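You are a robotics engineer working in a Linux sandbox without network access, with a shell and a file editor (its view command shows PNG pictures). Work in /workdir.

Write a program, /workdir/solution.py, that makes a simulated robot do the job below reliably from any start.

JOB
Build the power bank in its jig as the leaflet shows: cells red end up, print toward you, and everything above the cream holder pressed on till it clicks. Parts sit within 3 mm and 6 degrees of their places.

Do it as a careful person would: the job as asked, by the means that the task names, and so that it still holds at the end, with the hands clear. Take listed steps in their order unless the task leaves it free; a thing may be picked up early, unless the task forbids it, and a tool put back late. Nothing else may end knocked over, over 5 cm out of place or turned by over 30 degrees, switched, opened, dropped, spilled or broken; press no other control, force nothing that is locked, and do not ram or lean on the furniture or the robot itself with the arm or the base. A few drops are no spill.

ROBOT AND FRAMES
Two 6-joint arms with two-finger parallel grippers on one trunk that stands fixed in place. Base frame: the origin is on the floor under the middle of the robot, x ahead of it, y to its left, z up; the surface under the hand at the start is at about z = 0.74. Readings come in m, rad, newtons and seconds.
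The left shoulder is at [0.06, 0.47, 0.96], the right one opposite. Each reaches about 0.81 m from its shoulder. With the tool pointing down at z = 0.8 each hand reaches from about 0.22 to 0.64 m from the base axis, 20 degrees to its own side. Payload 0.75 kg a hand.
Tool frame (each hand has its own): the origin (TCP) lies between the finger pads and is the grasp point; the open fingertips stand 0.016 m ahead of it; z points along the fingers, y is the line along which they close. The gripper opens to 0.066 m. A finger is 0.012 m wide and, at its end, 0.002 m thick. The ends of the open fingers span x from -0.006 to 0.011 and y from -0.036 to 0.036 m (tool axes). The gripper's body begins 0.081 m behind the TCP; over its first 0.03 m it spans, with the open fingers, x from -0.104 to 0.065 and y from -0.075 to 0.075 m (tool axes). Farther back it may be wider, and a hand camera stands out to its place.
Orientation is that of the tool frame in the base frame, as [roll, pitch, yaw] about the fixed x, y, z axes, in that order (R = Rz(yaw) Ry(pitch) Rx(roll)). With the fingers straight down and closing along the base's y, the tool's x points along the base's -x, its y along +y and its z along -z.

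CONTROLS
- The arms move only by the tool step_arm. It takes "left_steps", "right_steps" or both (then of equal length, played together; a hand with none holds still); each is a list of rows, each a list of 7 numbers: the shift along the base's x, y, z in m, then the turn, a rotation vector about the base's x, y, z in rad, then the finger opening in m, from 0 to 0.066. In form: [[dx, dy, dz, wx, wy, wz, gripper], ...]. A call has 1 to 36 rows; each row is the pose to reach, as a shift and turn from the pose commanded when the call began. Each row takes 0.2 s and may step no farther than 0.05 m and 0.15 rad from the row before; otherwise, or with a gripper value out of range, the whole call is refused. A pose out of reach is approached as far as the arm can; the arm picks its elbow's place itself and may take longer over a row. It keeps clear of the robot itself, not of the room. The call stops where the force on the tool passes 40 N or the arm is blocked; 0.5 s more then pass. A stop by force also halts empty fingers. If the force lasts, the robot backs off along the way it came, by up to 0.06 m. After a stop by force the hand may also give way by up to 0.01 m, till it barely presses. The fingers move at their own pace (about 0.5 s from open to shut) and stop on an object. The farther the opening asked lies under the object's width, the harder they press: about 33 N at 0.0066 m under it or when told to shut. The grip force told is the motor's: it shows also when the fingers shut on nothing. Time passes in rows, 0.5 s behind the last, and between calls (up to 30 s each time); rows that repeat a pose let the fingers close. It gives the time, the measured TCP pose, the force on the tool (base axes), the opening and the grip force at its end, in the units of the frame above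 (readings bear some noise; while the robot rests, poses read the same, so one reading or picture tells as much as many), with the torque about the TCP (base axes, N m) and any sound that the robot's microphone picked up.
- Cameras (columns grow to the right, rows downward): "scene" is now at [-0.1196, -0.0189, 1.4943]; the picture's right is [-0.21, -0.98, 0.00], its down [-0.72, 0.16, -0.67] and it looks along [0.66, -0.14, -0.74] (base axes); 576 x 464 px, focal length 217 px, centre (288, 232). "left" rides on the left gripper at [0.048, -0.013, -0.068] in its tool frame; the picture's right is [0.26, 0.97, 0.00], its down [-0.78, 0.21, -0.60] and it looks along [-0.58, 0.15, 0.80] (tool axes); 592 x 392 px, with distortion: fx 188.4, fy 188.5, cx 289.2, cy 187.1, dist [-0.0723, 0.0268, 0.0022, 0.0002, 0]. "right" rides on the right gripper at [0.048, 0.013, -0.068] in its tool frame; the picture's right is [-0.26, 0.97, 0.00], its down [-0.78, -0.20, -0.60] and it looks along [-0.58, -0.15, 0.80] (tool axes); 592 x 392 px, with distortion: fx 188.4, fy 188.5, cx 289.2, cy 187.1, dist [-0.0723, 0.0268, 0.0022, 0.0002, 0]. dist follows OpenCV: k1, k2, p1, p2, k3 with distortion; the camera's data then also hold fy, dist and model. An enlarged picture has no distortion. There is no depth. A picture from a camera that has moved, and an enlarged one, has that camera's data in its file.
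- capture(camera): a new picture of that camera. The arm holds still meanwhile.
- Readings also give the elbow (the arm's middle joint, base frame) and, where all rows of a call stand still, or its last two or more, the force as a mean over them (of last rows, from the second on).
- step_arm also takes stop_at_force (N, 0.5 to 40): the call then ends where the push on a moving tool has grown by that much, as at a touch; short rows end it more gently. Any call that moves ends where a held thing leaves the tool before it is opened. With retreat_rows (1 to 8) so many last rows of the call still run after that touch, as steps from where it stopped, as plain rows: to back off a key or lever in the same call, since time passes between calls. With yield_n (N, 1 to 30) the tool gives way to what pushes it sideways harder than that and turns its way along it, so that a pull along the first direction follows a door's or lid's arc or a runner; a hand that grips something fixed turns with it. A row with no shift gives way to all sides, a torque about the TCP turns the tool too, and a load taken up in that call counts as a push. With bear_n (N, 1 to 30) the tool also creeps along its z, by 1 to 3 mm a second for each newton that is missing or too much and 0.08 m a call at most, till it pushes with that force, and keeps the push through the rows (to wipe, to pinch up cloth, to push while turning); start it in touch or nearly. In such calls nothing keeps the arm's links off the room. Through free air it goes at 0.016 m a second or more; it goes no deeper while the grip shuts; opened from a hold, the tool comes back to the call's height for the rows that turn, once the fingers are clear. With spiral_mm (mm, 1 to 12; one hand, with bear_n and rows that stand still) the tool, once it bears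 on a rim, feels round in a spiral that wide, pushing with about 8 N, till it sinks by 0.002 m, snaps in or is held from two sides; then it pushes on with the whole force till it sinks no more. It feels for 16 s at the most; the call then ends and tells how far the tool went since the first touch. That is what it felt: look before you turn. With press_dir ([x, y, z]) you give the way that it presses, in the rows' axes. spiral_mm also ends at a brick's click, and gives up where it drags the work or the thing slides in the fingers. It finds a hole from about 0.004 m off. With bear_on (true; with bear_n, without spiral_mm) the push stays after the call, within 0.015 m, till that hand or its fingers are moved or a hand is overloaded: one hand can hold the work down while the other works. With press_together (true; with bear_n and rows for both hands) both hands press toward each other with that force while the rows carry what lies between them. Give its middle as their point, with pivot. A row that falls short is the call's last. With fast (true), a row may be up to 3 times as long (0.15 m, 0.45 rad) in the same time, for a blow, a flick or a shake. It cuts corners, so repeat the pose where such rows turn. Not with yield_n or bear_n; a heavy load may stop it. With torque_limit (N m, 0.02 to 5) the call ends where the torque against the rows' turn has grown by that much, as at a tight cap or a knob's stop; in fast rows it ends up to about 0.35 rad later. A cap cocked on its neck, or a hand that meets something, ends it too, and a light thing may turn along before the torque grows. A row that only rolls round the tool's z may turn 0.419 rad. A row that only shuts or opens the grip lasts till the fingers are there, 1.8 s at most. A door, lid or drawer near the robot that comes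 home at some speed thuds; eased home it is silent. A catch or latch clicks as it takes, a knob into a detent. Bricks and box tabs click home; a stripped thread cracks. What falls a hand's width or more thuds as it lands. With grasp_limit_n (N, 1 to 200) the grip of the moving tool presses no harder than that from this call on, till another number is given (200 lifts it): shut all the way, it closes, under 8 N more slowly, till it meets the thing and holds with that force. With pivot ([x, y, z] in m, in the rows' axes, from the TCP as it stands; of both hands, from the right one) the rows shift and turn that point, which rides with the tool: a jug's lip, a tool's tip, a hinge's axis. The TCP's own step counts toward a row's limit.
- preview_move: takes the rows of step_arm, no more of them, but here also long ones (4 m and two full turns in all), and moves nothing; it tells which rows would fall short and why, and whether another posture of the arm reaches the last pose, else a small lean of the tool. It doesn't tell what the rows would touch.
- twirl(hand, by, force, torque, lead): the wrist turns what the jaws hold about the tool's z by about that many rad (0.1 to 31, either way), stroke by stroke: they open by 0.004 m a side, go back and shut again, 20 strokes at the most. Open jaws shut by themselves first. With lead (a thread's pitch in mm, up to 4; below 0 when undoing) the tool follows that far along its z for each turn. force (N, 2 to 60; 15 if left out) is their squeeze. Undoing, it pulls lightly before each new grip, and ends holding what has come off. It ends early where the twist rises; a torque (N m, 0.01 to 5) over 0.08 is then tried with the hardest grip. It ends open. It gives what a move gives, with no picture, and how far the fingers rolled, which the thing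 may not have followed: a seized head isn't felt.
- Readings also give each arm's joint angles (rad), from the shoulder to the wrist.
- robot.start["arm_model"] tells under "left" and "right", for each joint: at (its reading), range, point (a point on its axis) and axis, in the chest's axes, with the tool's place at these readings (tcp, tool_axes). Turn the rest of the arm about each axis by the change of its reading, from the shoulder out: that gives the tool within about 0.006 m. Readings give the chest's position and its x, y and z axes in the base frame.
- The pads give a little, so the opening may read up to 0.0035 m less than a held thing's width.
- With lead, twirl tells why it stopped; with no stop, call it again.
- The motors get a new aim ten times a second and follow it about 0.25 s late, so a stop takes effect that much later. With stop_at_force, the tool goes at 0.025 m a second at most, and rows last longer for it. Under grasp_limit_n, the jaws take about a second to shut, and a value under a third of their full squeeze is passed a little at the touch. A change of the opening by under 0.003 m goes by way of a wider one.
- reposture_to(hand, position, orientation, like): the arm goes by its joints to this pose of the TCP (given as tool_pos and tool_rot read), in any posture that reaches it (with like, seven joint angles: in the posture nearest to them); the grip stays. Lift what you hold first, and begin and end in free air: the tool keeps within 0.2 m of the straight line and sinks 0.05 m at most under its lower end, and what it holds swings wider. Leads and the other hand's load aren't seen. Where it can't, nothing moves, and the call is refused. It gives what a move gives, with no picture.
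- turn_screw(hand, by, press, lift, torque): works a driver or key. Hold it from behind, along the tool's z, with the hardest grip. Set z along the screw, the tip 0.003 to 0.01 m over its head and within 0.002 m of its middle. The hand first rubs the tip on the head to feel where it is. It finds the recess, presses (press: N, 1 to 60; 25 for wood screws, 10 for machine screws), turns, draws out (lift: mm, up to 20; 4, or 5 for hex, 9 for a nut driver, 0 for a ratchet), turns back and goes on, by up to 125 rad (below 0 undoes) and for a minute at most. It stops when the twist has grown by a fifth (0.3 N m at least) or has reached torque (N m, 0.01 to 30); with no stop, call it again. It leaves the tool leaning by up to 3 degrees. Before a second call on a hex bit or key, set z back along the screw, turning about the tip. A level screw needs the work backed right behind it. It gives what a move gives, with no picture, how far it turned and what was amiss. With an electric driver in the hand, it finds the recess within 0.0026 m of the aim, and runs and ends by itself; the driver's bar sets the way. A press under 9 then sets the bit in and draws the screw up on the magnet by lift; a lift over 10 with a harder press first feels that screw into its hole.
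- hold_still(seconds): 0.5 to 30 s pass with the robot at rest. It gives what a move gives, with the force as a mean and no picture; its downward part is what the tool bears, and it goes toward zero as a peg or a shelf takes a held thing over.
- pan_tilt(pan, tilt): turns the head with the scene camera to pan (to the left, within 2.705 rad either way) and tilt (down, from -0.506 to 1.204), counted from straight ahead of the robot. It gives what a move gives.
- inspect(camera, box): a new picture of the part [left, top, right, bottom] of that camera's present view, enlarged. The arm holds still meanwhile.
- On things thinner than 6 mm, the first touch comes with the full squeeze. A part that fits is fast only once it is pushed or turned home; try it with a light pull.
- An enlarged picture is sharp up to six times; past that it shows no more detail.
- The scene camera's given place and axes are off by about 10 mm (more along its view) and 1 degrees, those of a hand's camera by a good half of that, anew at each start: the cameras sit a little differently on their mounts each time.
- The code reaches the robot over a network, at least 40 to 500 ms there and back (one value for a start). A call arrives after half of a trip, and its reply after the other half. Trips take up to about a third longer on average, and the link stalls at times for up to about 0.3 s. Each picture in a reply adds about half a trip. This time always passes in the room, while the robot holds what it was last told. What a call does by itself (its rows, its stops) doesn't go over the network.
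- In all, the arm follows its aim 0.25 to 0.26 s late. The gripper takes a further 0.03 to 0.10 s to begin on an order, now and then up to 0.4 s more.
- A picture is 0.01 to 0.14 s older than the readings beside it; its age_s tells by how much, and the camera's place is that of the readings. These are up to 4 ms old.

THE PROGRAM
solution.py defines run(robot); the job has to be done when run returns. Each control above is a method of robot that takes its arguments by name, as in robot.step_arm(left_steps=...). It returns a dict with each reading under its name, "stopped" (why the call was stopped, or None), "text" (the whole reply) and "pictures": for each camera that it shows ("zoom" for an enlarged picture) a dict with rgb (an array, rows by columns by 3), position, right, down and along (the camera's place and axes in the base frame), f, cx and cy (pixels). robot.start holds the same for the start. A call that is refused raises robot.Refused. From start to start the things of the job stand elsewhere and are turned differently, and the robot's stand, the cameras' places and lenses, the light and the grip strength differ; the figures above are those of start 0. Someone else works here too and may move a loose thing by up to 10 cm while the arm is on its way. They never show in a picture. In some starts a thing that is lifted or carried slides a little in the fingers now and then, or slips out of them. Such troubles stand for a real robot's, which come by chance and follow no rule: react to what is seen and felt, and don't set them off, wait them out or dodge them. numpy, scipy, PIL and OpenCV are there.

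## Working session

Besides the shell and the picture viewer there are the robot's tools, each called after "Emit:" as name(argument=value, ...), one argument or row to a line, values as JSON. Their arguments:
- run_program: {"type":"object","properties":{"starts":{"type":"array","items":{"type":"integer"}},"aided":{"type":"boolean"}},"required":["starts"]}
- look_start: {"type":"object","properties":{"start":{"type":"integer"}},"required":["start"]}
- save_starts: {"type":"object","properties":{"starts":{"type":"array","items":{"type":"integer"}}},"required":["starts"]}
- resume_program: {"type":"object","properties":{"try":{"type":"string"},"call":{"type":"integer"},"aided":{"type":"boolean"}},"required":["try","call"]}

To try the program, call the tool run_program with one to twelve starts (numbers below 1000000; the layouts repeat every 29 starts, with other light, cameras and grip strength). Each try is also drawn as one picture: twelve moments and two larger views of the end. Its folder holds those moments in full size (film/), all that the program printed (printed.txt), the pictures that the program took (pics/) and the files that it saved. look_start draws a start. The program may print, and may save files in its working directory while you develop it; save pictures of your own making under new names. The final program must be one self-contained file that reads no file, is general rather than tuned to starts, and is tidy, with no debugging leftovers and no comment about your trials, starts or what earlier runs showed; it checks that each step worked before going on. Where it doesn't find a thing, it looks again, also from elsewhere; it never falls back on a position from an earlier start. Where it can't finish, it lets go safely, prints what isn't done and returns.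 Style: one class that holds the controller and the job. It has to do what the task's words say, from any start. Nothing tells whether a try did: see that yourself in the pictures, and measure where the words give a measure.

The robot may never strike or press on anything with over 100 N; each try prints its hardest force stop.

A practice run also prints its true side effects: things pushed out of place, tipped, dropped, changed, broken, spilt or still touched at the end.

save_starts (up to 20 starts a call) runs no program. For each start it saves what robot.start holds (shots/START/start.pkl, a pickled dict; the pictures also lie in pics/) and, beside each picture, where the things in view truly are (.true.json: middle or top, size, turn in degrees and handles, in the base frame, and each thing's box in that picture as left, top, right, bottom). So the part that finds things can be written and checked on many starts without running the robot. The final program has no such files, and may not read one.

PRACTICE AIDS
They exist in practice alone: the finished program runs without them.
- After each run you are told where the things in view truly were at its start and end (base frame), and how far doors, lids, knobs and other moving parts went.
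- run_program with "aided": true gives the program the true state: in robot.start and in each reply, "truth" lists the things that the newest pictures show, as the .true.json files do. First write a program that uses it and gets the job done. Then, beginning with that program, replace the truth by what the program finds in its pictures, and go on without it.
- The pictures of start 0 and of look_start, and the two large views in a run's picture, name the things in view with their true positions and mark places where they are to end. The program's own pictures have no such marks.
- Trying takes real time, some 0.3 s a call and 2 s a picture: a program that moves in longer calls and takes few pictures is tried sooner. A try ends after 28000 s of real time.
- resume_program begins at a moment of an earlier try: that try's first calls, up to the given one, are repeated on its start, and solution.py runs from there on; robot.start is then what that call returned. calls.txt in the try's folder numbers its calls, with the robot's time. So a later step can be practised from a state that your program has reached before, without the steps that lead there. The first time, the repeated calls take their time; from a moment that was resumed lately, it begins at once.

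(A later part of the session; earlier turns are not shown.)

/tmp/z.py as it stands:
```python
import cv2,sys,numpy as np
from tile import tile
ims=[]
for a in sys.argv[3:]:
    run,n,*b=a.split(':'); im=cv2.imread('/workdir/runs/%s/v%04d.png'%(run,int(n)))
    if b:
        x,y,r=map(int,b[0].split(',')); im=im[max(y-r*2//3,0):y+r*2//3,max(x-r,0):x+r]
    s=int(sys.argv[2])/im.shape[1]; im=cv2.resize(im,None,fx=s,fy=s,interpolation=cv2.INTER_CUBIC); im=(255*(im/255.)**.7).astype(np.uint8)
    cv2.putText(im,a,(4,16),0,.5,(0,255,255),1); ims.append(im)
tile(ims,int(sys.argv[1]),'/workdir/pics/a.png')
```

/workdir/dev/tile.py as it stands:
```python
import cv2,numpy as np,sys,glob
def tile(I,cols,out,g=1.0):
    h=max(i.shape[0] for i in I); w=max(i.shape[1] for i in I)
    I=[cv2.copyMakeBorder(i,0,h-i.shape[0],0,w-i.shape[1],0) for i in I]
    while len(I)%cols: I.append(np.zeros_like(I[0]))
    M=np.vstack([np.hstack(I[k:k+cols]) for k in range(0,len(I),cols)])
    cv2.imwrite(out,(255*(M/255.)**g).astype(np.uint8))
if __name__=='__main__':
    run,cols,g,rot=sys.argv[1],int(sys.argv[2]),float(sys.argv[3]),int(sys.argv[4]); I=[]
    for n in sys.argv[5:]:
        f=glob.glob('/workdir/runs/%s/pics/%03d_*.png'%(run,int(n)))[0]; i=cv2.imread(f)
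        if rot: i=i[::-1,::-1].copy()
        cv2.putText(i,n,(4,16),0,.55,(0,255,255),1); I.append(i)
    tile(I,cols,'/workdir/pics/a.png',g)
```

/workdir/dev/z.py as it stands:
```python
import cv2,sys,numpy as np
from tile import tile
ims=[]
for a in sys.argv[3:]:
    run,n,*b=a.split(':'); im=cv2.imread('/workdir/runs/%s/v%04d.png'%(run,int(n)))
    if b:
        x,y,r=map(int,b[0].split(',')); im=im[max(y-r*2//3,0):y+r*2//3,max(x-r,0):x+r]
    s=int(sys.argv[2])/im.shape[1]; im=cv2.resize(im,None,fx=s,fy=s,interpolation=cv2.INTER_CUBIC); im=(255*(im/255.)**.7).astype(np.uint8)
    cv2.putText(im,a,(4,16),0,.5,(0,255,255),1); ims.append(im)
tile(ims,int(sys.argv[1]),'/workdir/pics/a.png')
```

```bash
cd /workdir; sed -n '/== plug/,$p' runs/033_start7/log.txt | grep -v "^$\|scene \|doubt\|far \|near \| at \|opening\|REFUSED\|  thing" | cut -c1-120 | head -150; cd dev; R=033_start5; ./py z.py 4 440 $R:237 $R:241 $R:243 $R:283 $R:289 $R:293 $R:304 $R:310 $R:325 $R:421 $R:425 $R:434
```

```text
== plug [-37.   0.  84.] call 291 real 650
   examined plug 1.48 [ -1.3   0.3  -0.6 -19.2  65.6  28.8] tilt 3
  chart [3.3 7.9]
  pick 11.0 right [-0.   0.  15.5] 0.016
   307 in hand 0.88/47 [-1.2 -0.5 -0.9] [ 25. -19.   6.] sd [0.1 0.4 0.8] [ 7. 11. 11.]
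  move right pass 11.0
   311 in hand 0.80/50 [ 0.4 -0.2  0.4] [34. 12. 14.] sd [0.8 0.2 0.3] [ 9. 10.  6.]
   322 in hand 0.78/48 [ 1.   0.5 -0.9] [ 12. -40.   3.] sd [1.  0.4 0.3] [13.  9. 13.]
  move left pass 7.5
   328 in hand 0.75/56 [-0.6  0.5 -1.4] [-24.  34.  -7.] sd [1.  0.5 0.3] [11. 13. 13.]
   339 in hand 0.80/46 [-0.1 -0.6  0.8] [32.  1. 18.] sd [0.8 0.1 0.3] [10. 12. 10.]
  move right seat 6.3
   lowest 0.0 [1.7 2.2 2.7 3.2 3.7 4.2 4.7 5.2 5.7]
   346 stack right 0.85/36 [ 0.6 -1.4  0.6] [1. 2. 0.] sd [0.4 0.6 0.6] [5. 4. 3.]
   347 stack left 0.64/160 [ 0.4  0.3 -0.9] [ 1. -6.  5.] sd [0.5 0.4 0.3] [3. 4. 3.]
      352 ready 1.4 [ 0.1 -0.3  6.5] [ 4. -5.  9.] 0
      353 down -1.0 [ 0.3 -0.   6.5] [-2.  2. -4.] [-10.9, -13.1, 3.9]
      354 down 1.5 [ 0.  -0.   6.2] [ 3. -1. -3.] [-0.2, -0.4, 3.6]
      355 down 3.5 [-0.2 -0.1  5.8] [ 5. -0. -3.] [-2.3, -0.1, 4.6]
         seen 356 0.77 [ -0.1  -0.1   6.1 -10.8   4.1 -26.9]
      357 F 1.0 [-0.7 -0.   4. ] [8. 3. 0.] [1.5, 3.8, 5.3]
      358 F 2.0 [-0.4  0.1  2.7] [-4. 11. -2.] [-1.3, -2.1, 6.8]
      359 F 3.0 [-0.5 -0.3  1.5] [-9. 16. -3.] [4.5, 4.3, 5.8]
         seen 360 0.73 [ -0.3  -0.2   2.   -1.6  29.6 -25.8]
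  SOUND 361 heard snap
      361 F 4.5 [-0.4 -0.5  0.5] [-19.  26.  -8.] [1.3, -1.3, 8.2]
         seen 362 0.78 [ -0.7  -0.7   0.4 -26.8  13.9 -24.3]
  SOUND 363 heard pop
   366 stack right 0.78/73 [-0.1 -0.  -0.8] [-0. -1.  3.] sd [0.4 0.6 0.3] [5. 4. 4.]
   seated 0.92 [ -0.1  -0.7   0.4  35.3 -16.3  14.8]
   press tilt 41 roll 0 touch [-1.   2.   1.7]
    F 3 [-1.3  2.   1.4] [-8.1, -7.5, 6.2]
    F 6 [-1.3  2.   1.1] [4.4, 2.7, 10.6]
    F 9 [-1.1  1.4  1.1] [-0.3, -3.1, 11.0]
    F 12 [-1.2  0.5  1.1] [-1.6, -2.3, 12.7]
   380 stack right 0.76/93 [-0.6  1.   1.3] [ 1. -7.  3.] sd [0.3 0.4 0.2] [4. 3. 4.]
   seated 0.85 [ -0.   -0.5   0.6  41.6  16.9 -12.3]
   press tilt 41 roll 0 touch [-0.6  1.3 -0.1]
    F 3 [-0.8  1.3 -0.3] [3.6, 3.5, 7.4]
    F 6 [-0.7  1.1 -0.5] [2.7, 3.3, 8.8]
    F 9 [-0.6  0.8 -0.8] [9.2, 8.5, 11.3]
    F 12 [-0.9 -0.4 -0.4] [7.9, 6.6, 14.1]
    F 15 [-0.8 -0.8 -0.4] [12.2, 9.7, 16.0]
    F 18 [-0.8 -1.2 -0.4] [7.2, 6.2, 18.7]
   394 stack right 0.75/112 [-0.  -0.5 -0.1] [-3.  0.  0.] sd [0.3 0.4 0.2] [4. 3. 3.]
   seated 0.85 [ 0.1 -0.4  0.8 40.3 18.3 -9.4]
   press tilt 41 roll 0 touch [-0.7  0.7  0.1]
    F 3 [-1.5  1.3 -0.3] [1.7, 1.2, 6.7]
    F 6 [-1.4  0.9 -0.4] [-5.1, -5.1, 8.7]
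    F 9 [-1.5  1.1 -0.8] [-4.0, -3.1, 12.4]
    F 12 [-1.7  1.4 -0.9] [10.9, 9.1, 15.3]
    F 15 [-1.7  0.8 -0.9] [0.8, 0.1, 16.3]
    F 18 [-1.7 -0.1 -0.7] [18.2, 15.1, 20.3]
    F 21 [-1.7 -0.4 -0.9] [7.0, 4.9, 20.1]
    F 24 [-1.4 -1.2 -1. ] [10.6, 8.2, 23.6]
   410 stack right 0.74/97 [-0.2  0.1  1.4] [-0. -0. -0.] sd [0.3 0.4 0.2] [4. 3. 3.]
   seated 0.86 [ -0.   -0.3   0.9  36.5  25.6 -13.4]
Snag: the plug does not click.
== plug [ 3.  0. 84.] call 410 real 916
   examined plug 1.56 [-0.1  0.9  0.7 25.7  5.6  7.3] tilt 3
  chart [1.7 6.4]
  pick 2.5 right [ 0.     0.707 15.793] 0.016
   431 in hand 0.81/63 [ 1.4 -0.2 -0.5] [ -2. -17.   3.] sd [0.2 0.3 0.7] [11.  6. 10.]
  move right seat 9.6
   lowest 0.004 [-1.5 -1.4 -1.5 -1.2 -1.5 -1.  -0.5 -0.   0.5]
   439 stack right 0.65/98 [-0.2 -2.3 -0.5] [ 0. -1.  3.] sd [0.4 0.5 0.3] [5. 5. 2.]
   440 stack left 0.73/164 [-0.4 -0.6  0.1] [2. 1. 4.] sd [0.4 0.3 0.2] [3. 3. 2.]
      445 ready 1.4 [ 0.8 -0.1  9. ] [-3. -4.  1.] 0
      446 down -1.0 [0.2 0.7 6.7] [ 7. -3.  4.] [2.2, 1.8, 3.7]
      447 down 1.5 [-0.5  1.1  6.3] [ 6.  0. -2.] [0.4, 0.0, 3.7]
  SOUND 448 heard snap
      448 down 3.5 [-1.   1.4  4.4] [8. 2. 1.] [2.0, 4.7, 5.4]
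         seen 449 0.79 [-0.9  1.2  4.4  7.5  4.3 10.8]
         seen 450 0.84 [-1.1  1.3  4.3 10.8 -3.3  2.7]
   454 stack right 0.72/132 [-0.1  0.4  0.4] [-1.  2. -4.] sd [0.4 0.5 0.3] [5. 4. 3.]
   seated 0.86 [-0.3  0.1  5.  11.6 -2.9 13.7]
== plug [-17.   0.  84.] call 454 real 1012
   examined plug 1.03 [  0.5   0.8   0.8   6.  -10.9   2.1] tilt 3
  chart [12.5 17. ]
  pick 13.1 right [-0.    -2.933 20.58 ] 0.016
  SOUND 470 heard pop
   471 in hand 0.77/53 [-0.1 -0.4  1. ] [14. 14. 26.] sd [0.2 0.5 0.7] [ 9. 12. 14.]
  move right seat 8.9
   lowest 0.004 [-1.3 -1.3 -1.3 -1.3 -1.  -0.5 -0.1  0.   0.5]
  SOUND 475 heard pop, pop, pop
   479 down  [-5.9 -5.2 10.2] [-11.  18.  12.] 
calls 483 pics 127 real 1112 s cpu 88
```

View /workdir/pics/a.png

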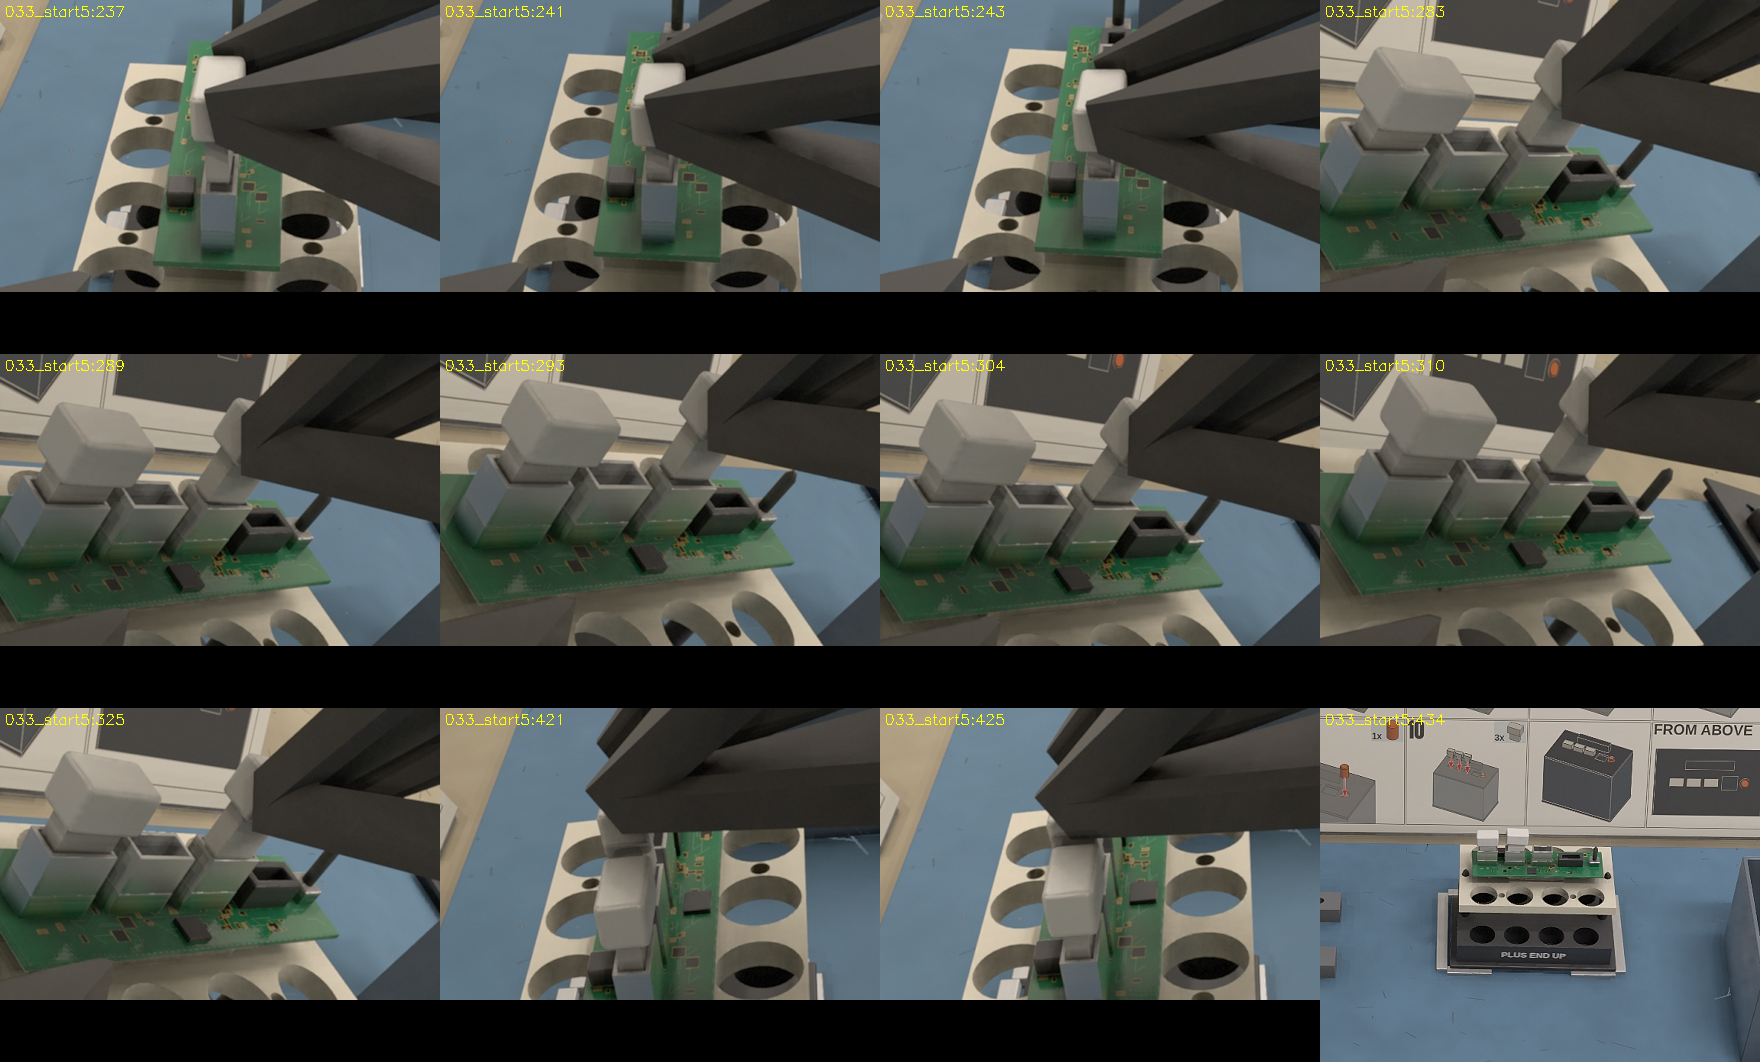

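```bash
cd /workdir; for s in 4 2; do sed -n '/== board/,$p' runs/033_start$s/log.txt | grep -v "^$" | cut -c1-120; done; sed -n '/== shell/,/== plug/p' runs/033_start7/log.txt | grep "peck\|sunk\|seated\|press\| F \|SOUND\|stack" | cut -c1-120; cd dev; R=033_start7; ./py z.py 3 590 032_start6:485 $R:347 $R:362 $R:380 $R:450 $R:410
```

```text
== board [ 0.  0. 66.] call 124 real 325
   examined board 0.97 [  -0.1   -0.1   -0.3   62.1  225.4 3131.5] tilt 177
  chart [0.8 5.3]
  pick 5.7 left [-32.     -0.     11.314] 0.027
   134 far 0.73/99 [ 1.   1.  -4.9] [ 57.   7. -14.] sd [0.2 0.1 0.6] [11.  7.  3.]
   136 near 0.62/112 [-0.  -0.2 -0.5] [ 2. -4.  0.] sd [0.2 0.1 0.4] [8. 6. 2.]
   139 at  [0.6 1.  0.5] [-0. -5.  3.] 
   opening 26.1 for 27.0
   142 in hand 0.60/109 [-0.8  0.8 -0.5] [27. 10. -8.] sd [0.2 0.1 0.4] [9. 6. 3.]
  move left pass 4.4
   145 in hand 0.55/109 [0.8 0.6 0.1] [4. 0. 3.] sd [0.3 0.3 0.2] [7. 8. 8.]
   149 far 0.26/389 [-0.4  0.6  1.5] [  0. -18.  13.] sd [0.6 0.3 0.2] [ 9. 11. 12.]
Snag: the board is not where it was.
EXC Snag("out of the left arm's reach") come_to:1496 <- set_down:1572 <- rest:1586 <- free_hands:2029 <- step:2044 <- ex
calls 150 pics 59 real 381 s cpu 49
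== board [ 0.  0. 66.] call 124 real 331
   examined board 1.16 [ 0.2  0.5 -0.2  0.1 22.2 10.8] tilt 1
  chart [0.8 5.4]
  pick 8.5 right [ 3.   0.  15.5] 0.007
   135 far 0.22/245 [ 4.3 12.1  0.8] [-16.  10.  13.] sd [1.1 0.5 2.1] [25. 35.  6.]
Snag: the board is not where it was.
calls 137 pics 55 real 361 s cpu 48
   223 stack right 0.55/262 [ 0.  -0.2 -0.3] [ 1. -0.  2.] sd [0.5 0.4 0.9] [4. 4. 4.]
   peck 0 [0. 0.] 2.6 [ 0.1 -0.5 67.7] [-1.5 -0.3 49.1] [-2.  1. -0.] [-3.2, -1.4, -0.1]
   sunk [-2.3  0.7 29.8] [-1.  1.  1.] [-4.1, -2.3, 1.8]
   230 stack right 0.55/326 [-0.1 -0.1 -0.1] [-1. -2.  0.] sd [0.5 0.4 0.7] [4. 4. 4.]
   peck 0 [0. 0.] 0.5 [-2.2  0.  23.1] [-0.6 -0.2  9.6] [-2. -0. -2.] [-15.0, -7.6, 1.2]
   sunk [0.2 0.2 1.6] [ 3.  4. -6.] [1.8, 0.4, 3.1]
   237 stack right 0.61/432 [ 0.4 -0.1  0.1] [-2. -1. -0.] sd [0.4 0.3 0.5] [3. 4. 3.]
   seated 0.86 [-0.3 -0.4  0.7 -1.5  7.   6.3]
   press tilt 25 roll 0 touch [-1.   1.2  1.3]
  SOUND 248 heard snap
    F 3 [-1.3  1.4  0.4] [-6.5, -4.2, 6.1]
   251 stack right 0.59/331 [-0.6  1.2  1.5] [-3. -5.  5.] sd [0.3 0.5 0.3] [4. 3. 4.]
   seated 0.68 [ -0.4   0.4  -0.6   1.4   3.3 -10.8]
   270 stack right 0.00/0 [0. 0. 0.] [0. 0. 0.] sd [1.3 1.3 1.2] [5. 5. 5.]
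   peck 0 [0. 0.] 3.0 [-3.5 -0.9  6.6] [ 1.3 -0.1  2. ] [-6. -5.  2.] [12.2, 12.7, -1.7]
   sunk [1.2 0.4 1.7] [-0. -1.  4.] [13.1, 13.3, -2.8]
   279 stack right 0.00/0 [0. 0. 0.] [0. 0. 0.] sd [1.3 1.3 1.2] [5. 5. 5.]
   seated 0.77 [ -0.   -0.2   1.3 -18.7  10.2   5.9]
   press tilt 33 roll 0 touch [-0.7  0.8  0.8]
    F 3 [-0.8  0.9  0.6] [-3.3, -2.6, 8.7]
    F 6 [-0.6  0.6  0.4] [-4.9, -3.6, 10.1]
    F 9 [-0.3 -0.1 -0.6] [7.8, 5.7, 13.2]
  SOUND 288 heard snap
    F 12 [-0.3 -0.5 -0.8] [6.8, 4.6, 16.2]
   291 stack right 0.63/66 [-0.6  1.5 -0.1] [-2.  0.  0.] sd [0.3 0.3 0.7] [2. 4. 4.]
   seated 0.72 [ 0.1 -0.1  0.9 -9.3 -1.4  1.1]
```

View /workdir/pics/a.png

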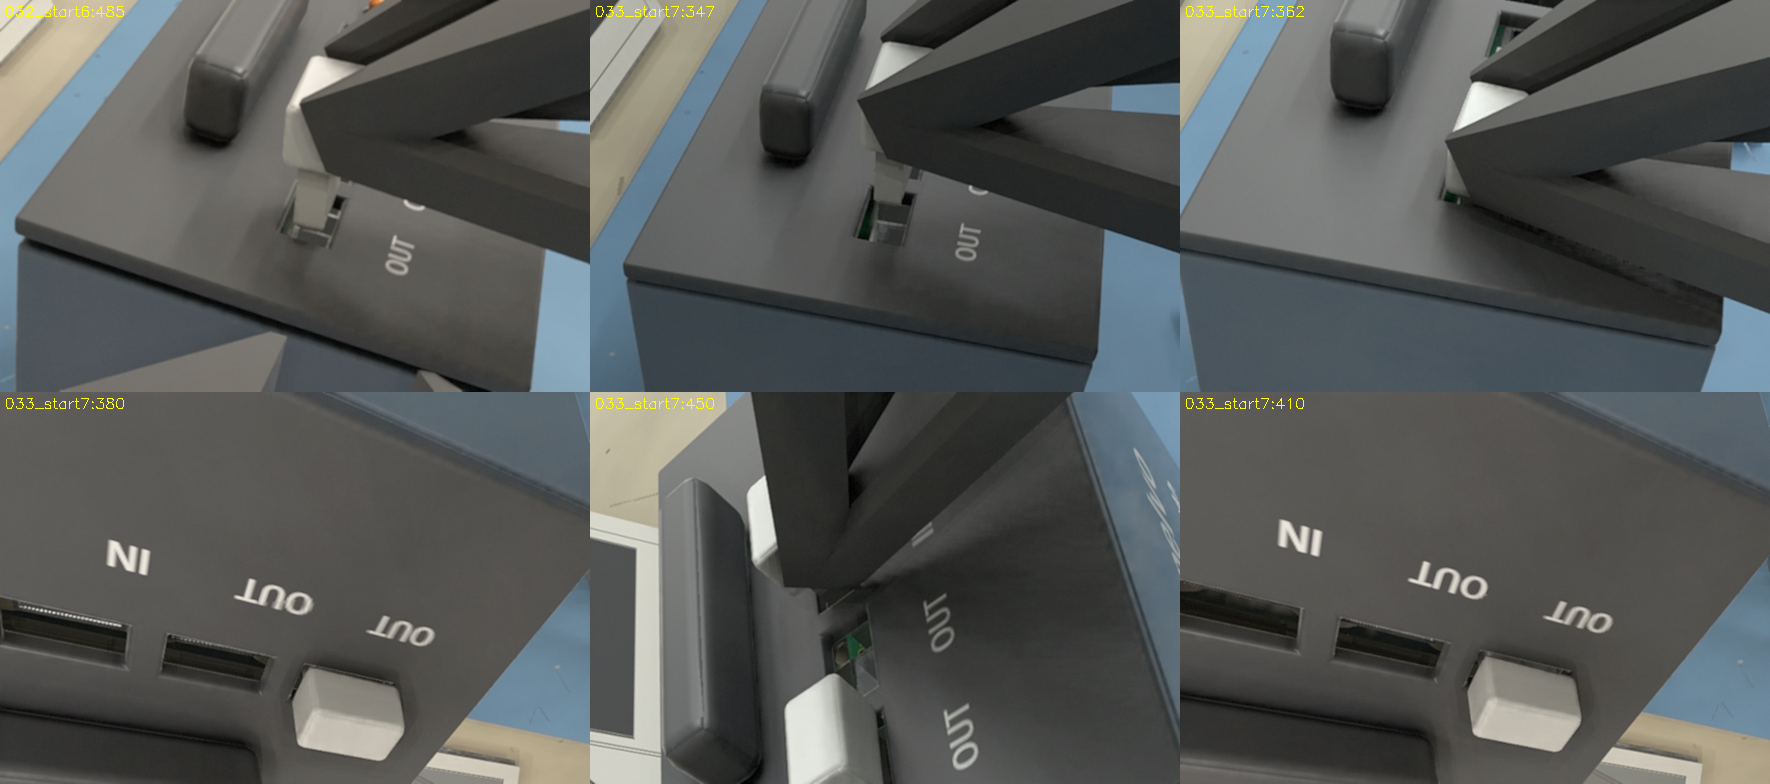

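```bash
cd /workdir/dev; R=033_start7; ./py z.py 4 440 032_start6:485:70,240,70 032_start6:451:70,240,70 $R:347:70,280,70 $R:356:70,280,70 032_start6:589:520,230,70 032_start6:607:530,300,70 $R:347:480,340,70 032_start6:650:310,200,110 033_start4:149 033_start4:145 033_start4:131 033_start2:135
```

```text
(no output)
```

View /workdir/pics/a.png

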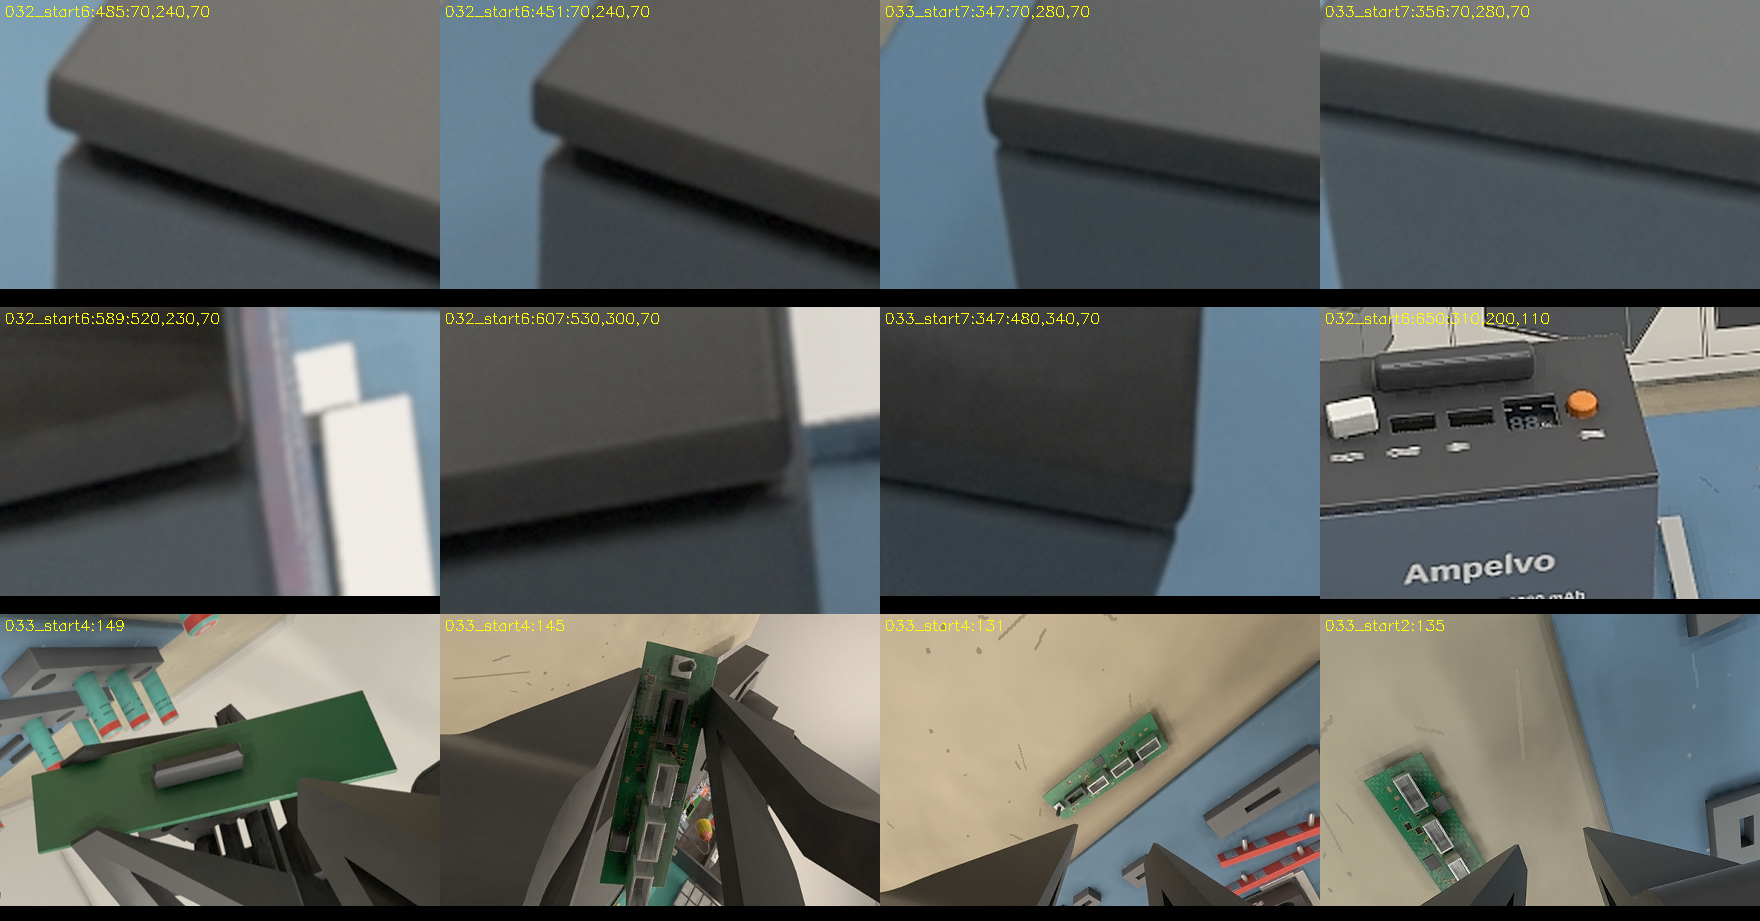

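```bash
cd /workdir; wc -l src/*.py; ls dev runs | head -80
```

```text
    82 src/a_pose.py
   201 src/b_shapes.py
     9 src/build.py
   195 src/c_vision.py
   171 src/c_zcolour.py
   127 src/d_arm.py
   144 src/e_parts.py
   368 src/f_job.py
   186 src/g_plan.py
   325 src/h_handle.py
   177 src/i_survey.py
    56 src/j_job.py
  2041 total
dev:
_sol.py
an.py
an2.py
an3.py
base_ps.pkl
cal.pkl
cmp.py
col1.py
colours1.pkl
crop.py
d1.py
d2.py
d3.py
e1.py
e2.py
e3.py
ed.py
ev.py
f1.py
f2.py
geo.py
go.sh
hand0.py
ideal.py
kin.py
lk.py
m1.py
m2.py
m3.py
m4.py
m5.py
m6.py
m7.py
m8.py
met.py
old
p1.py
p2.py
per1.py
pm.py
py
q.py
rec.py
sh1.py
sol.py
station.py
station_P.pkl
sv.py
t2.py
t3.py
t4.py
t5.py
t6.py
t7.py
t8.py
tile.py
util.py
vw.py
x1.py
x10.py
x11.py
x2.py
x3.py
x4.py
x5.py
x6.py
x7.py
x8.py
x9.py
z.py

runs:
002_start1
003_start0
004_start1
004_start2
004_start3
004_start4
004_start5
```

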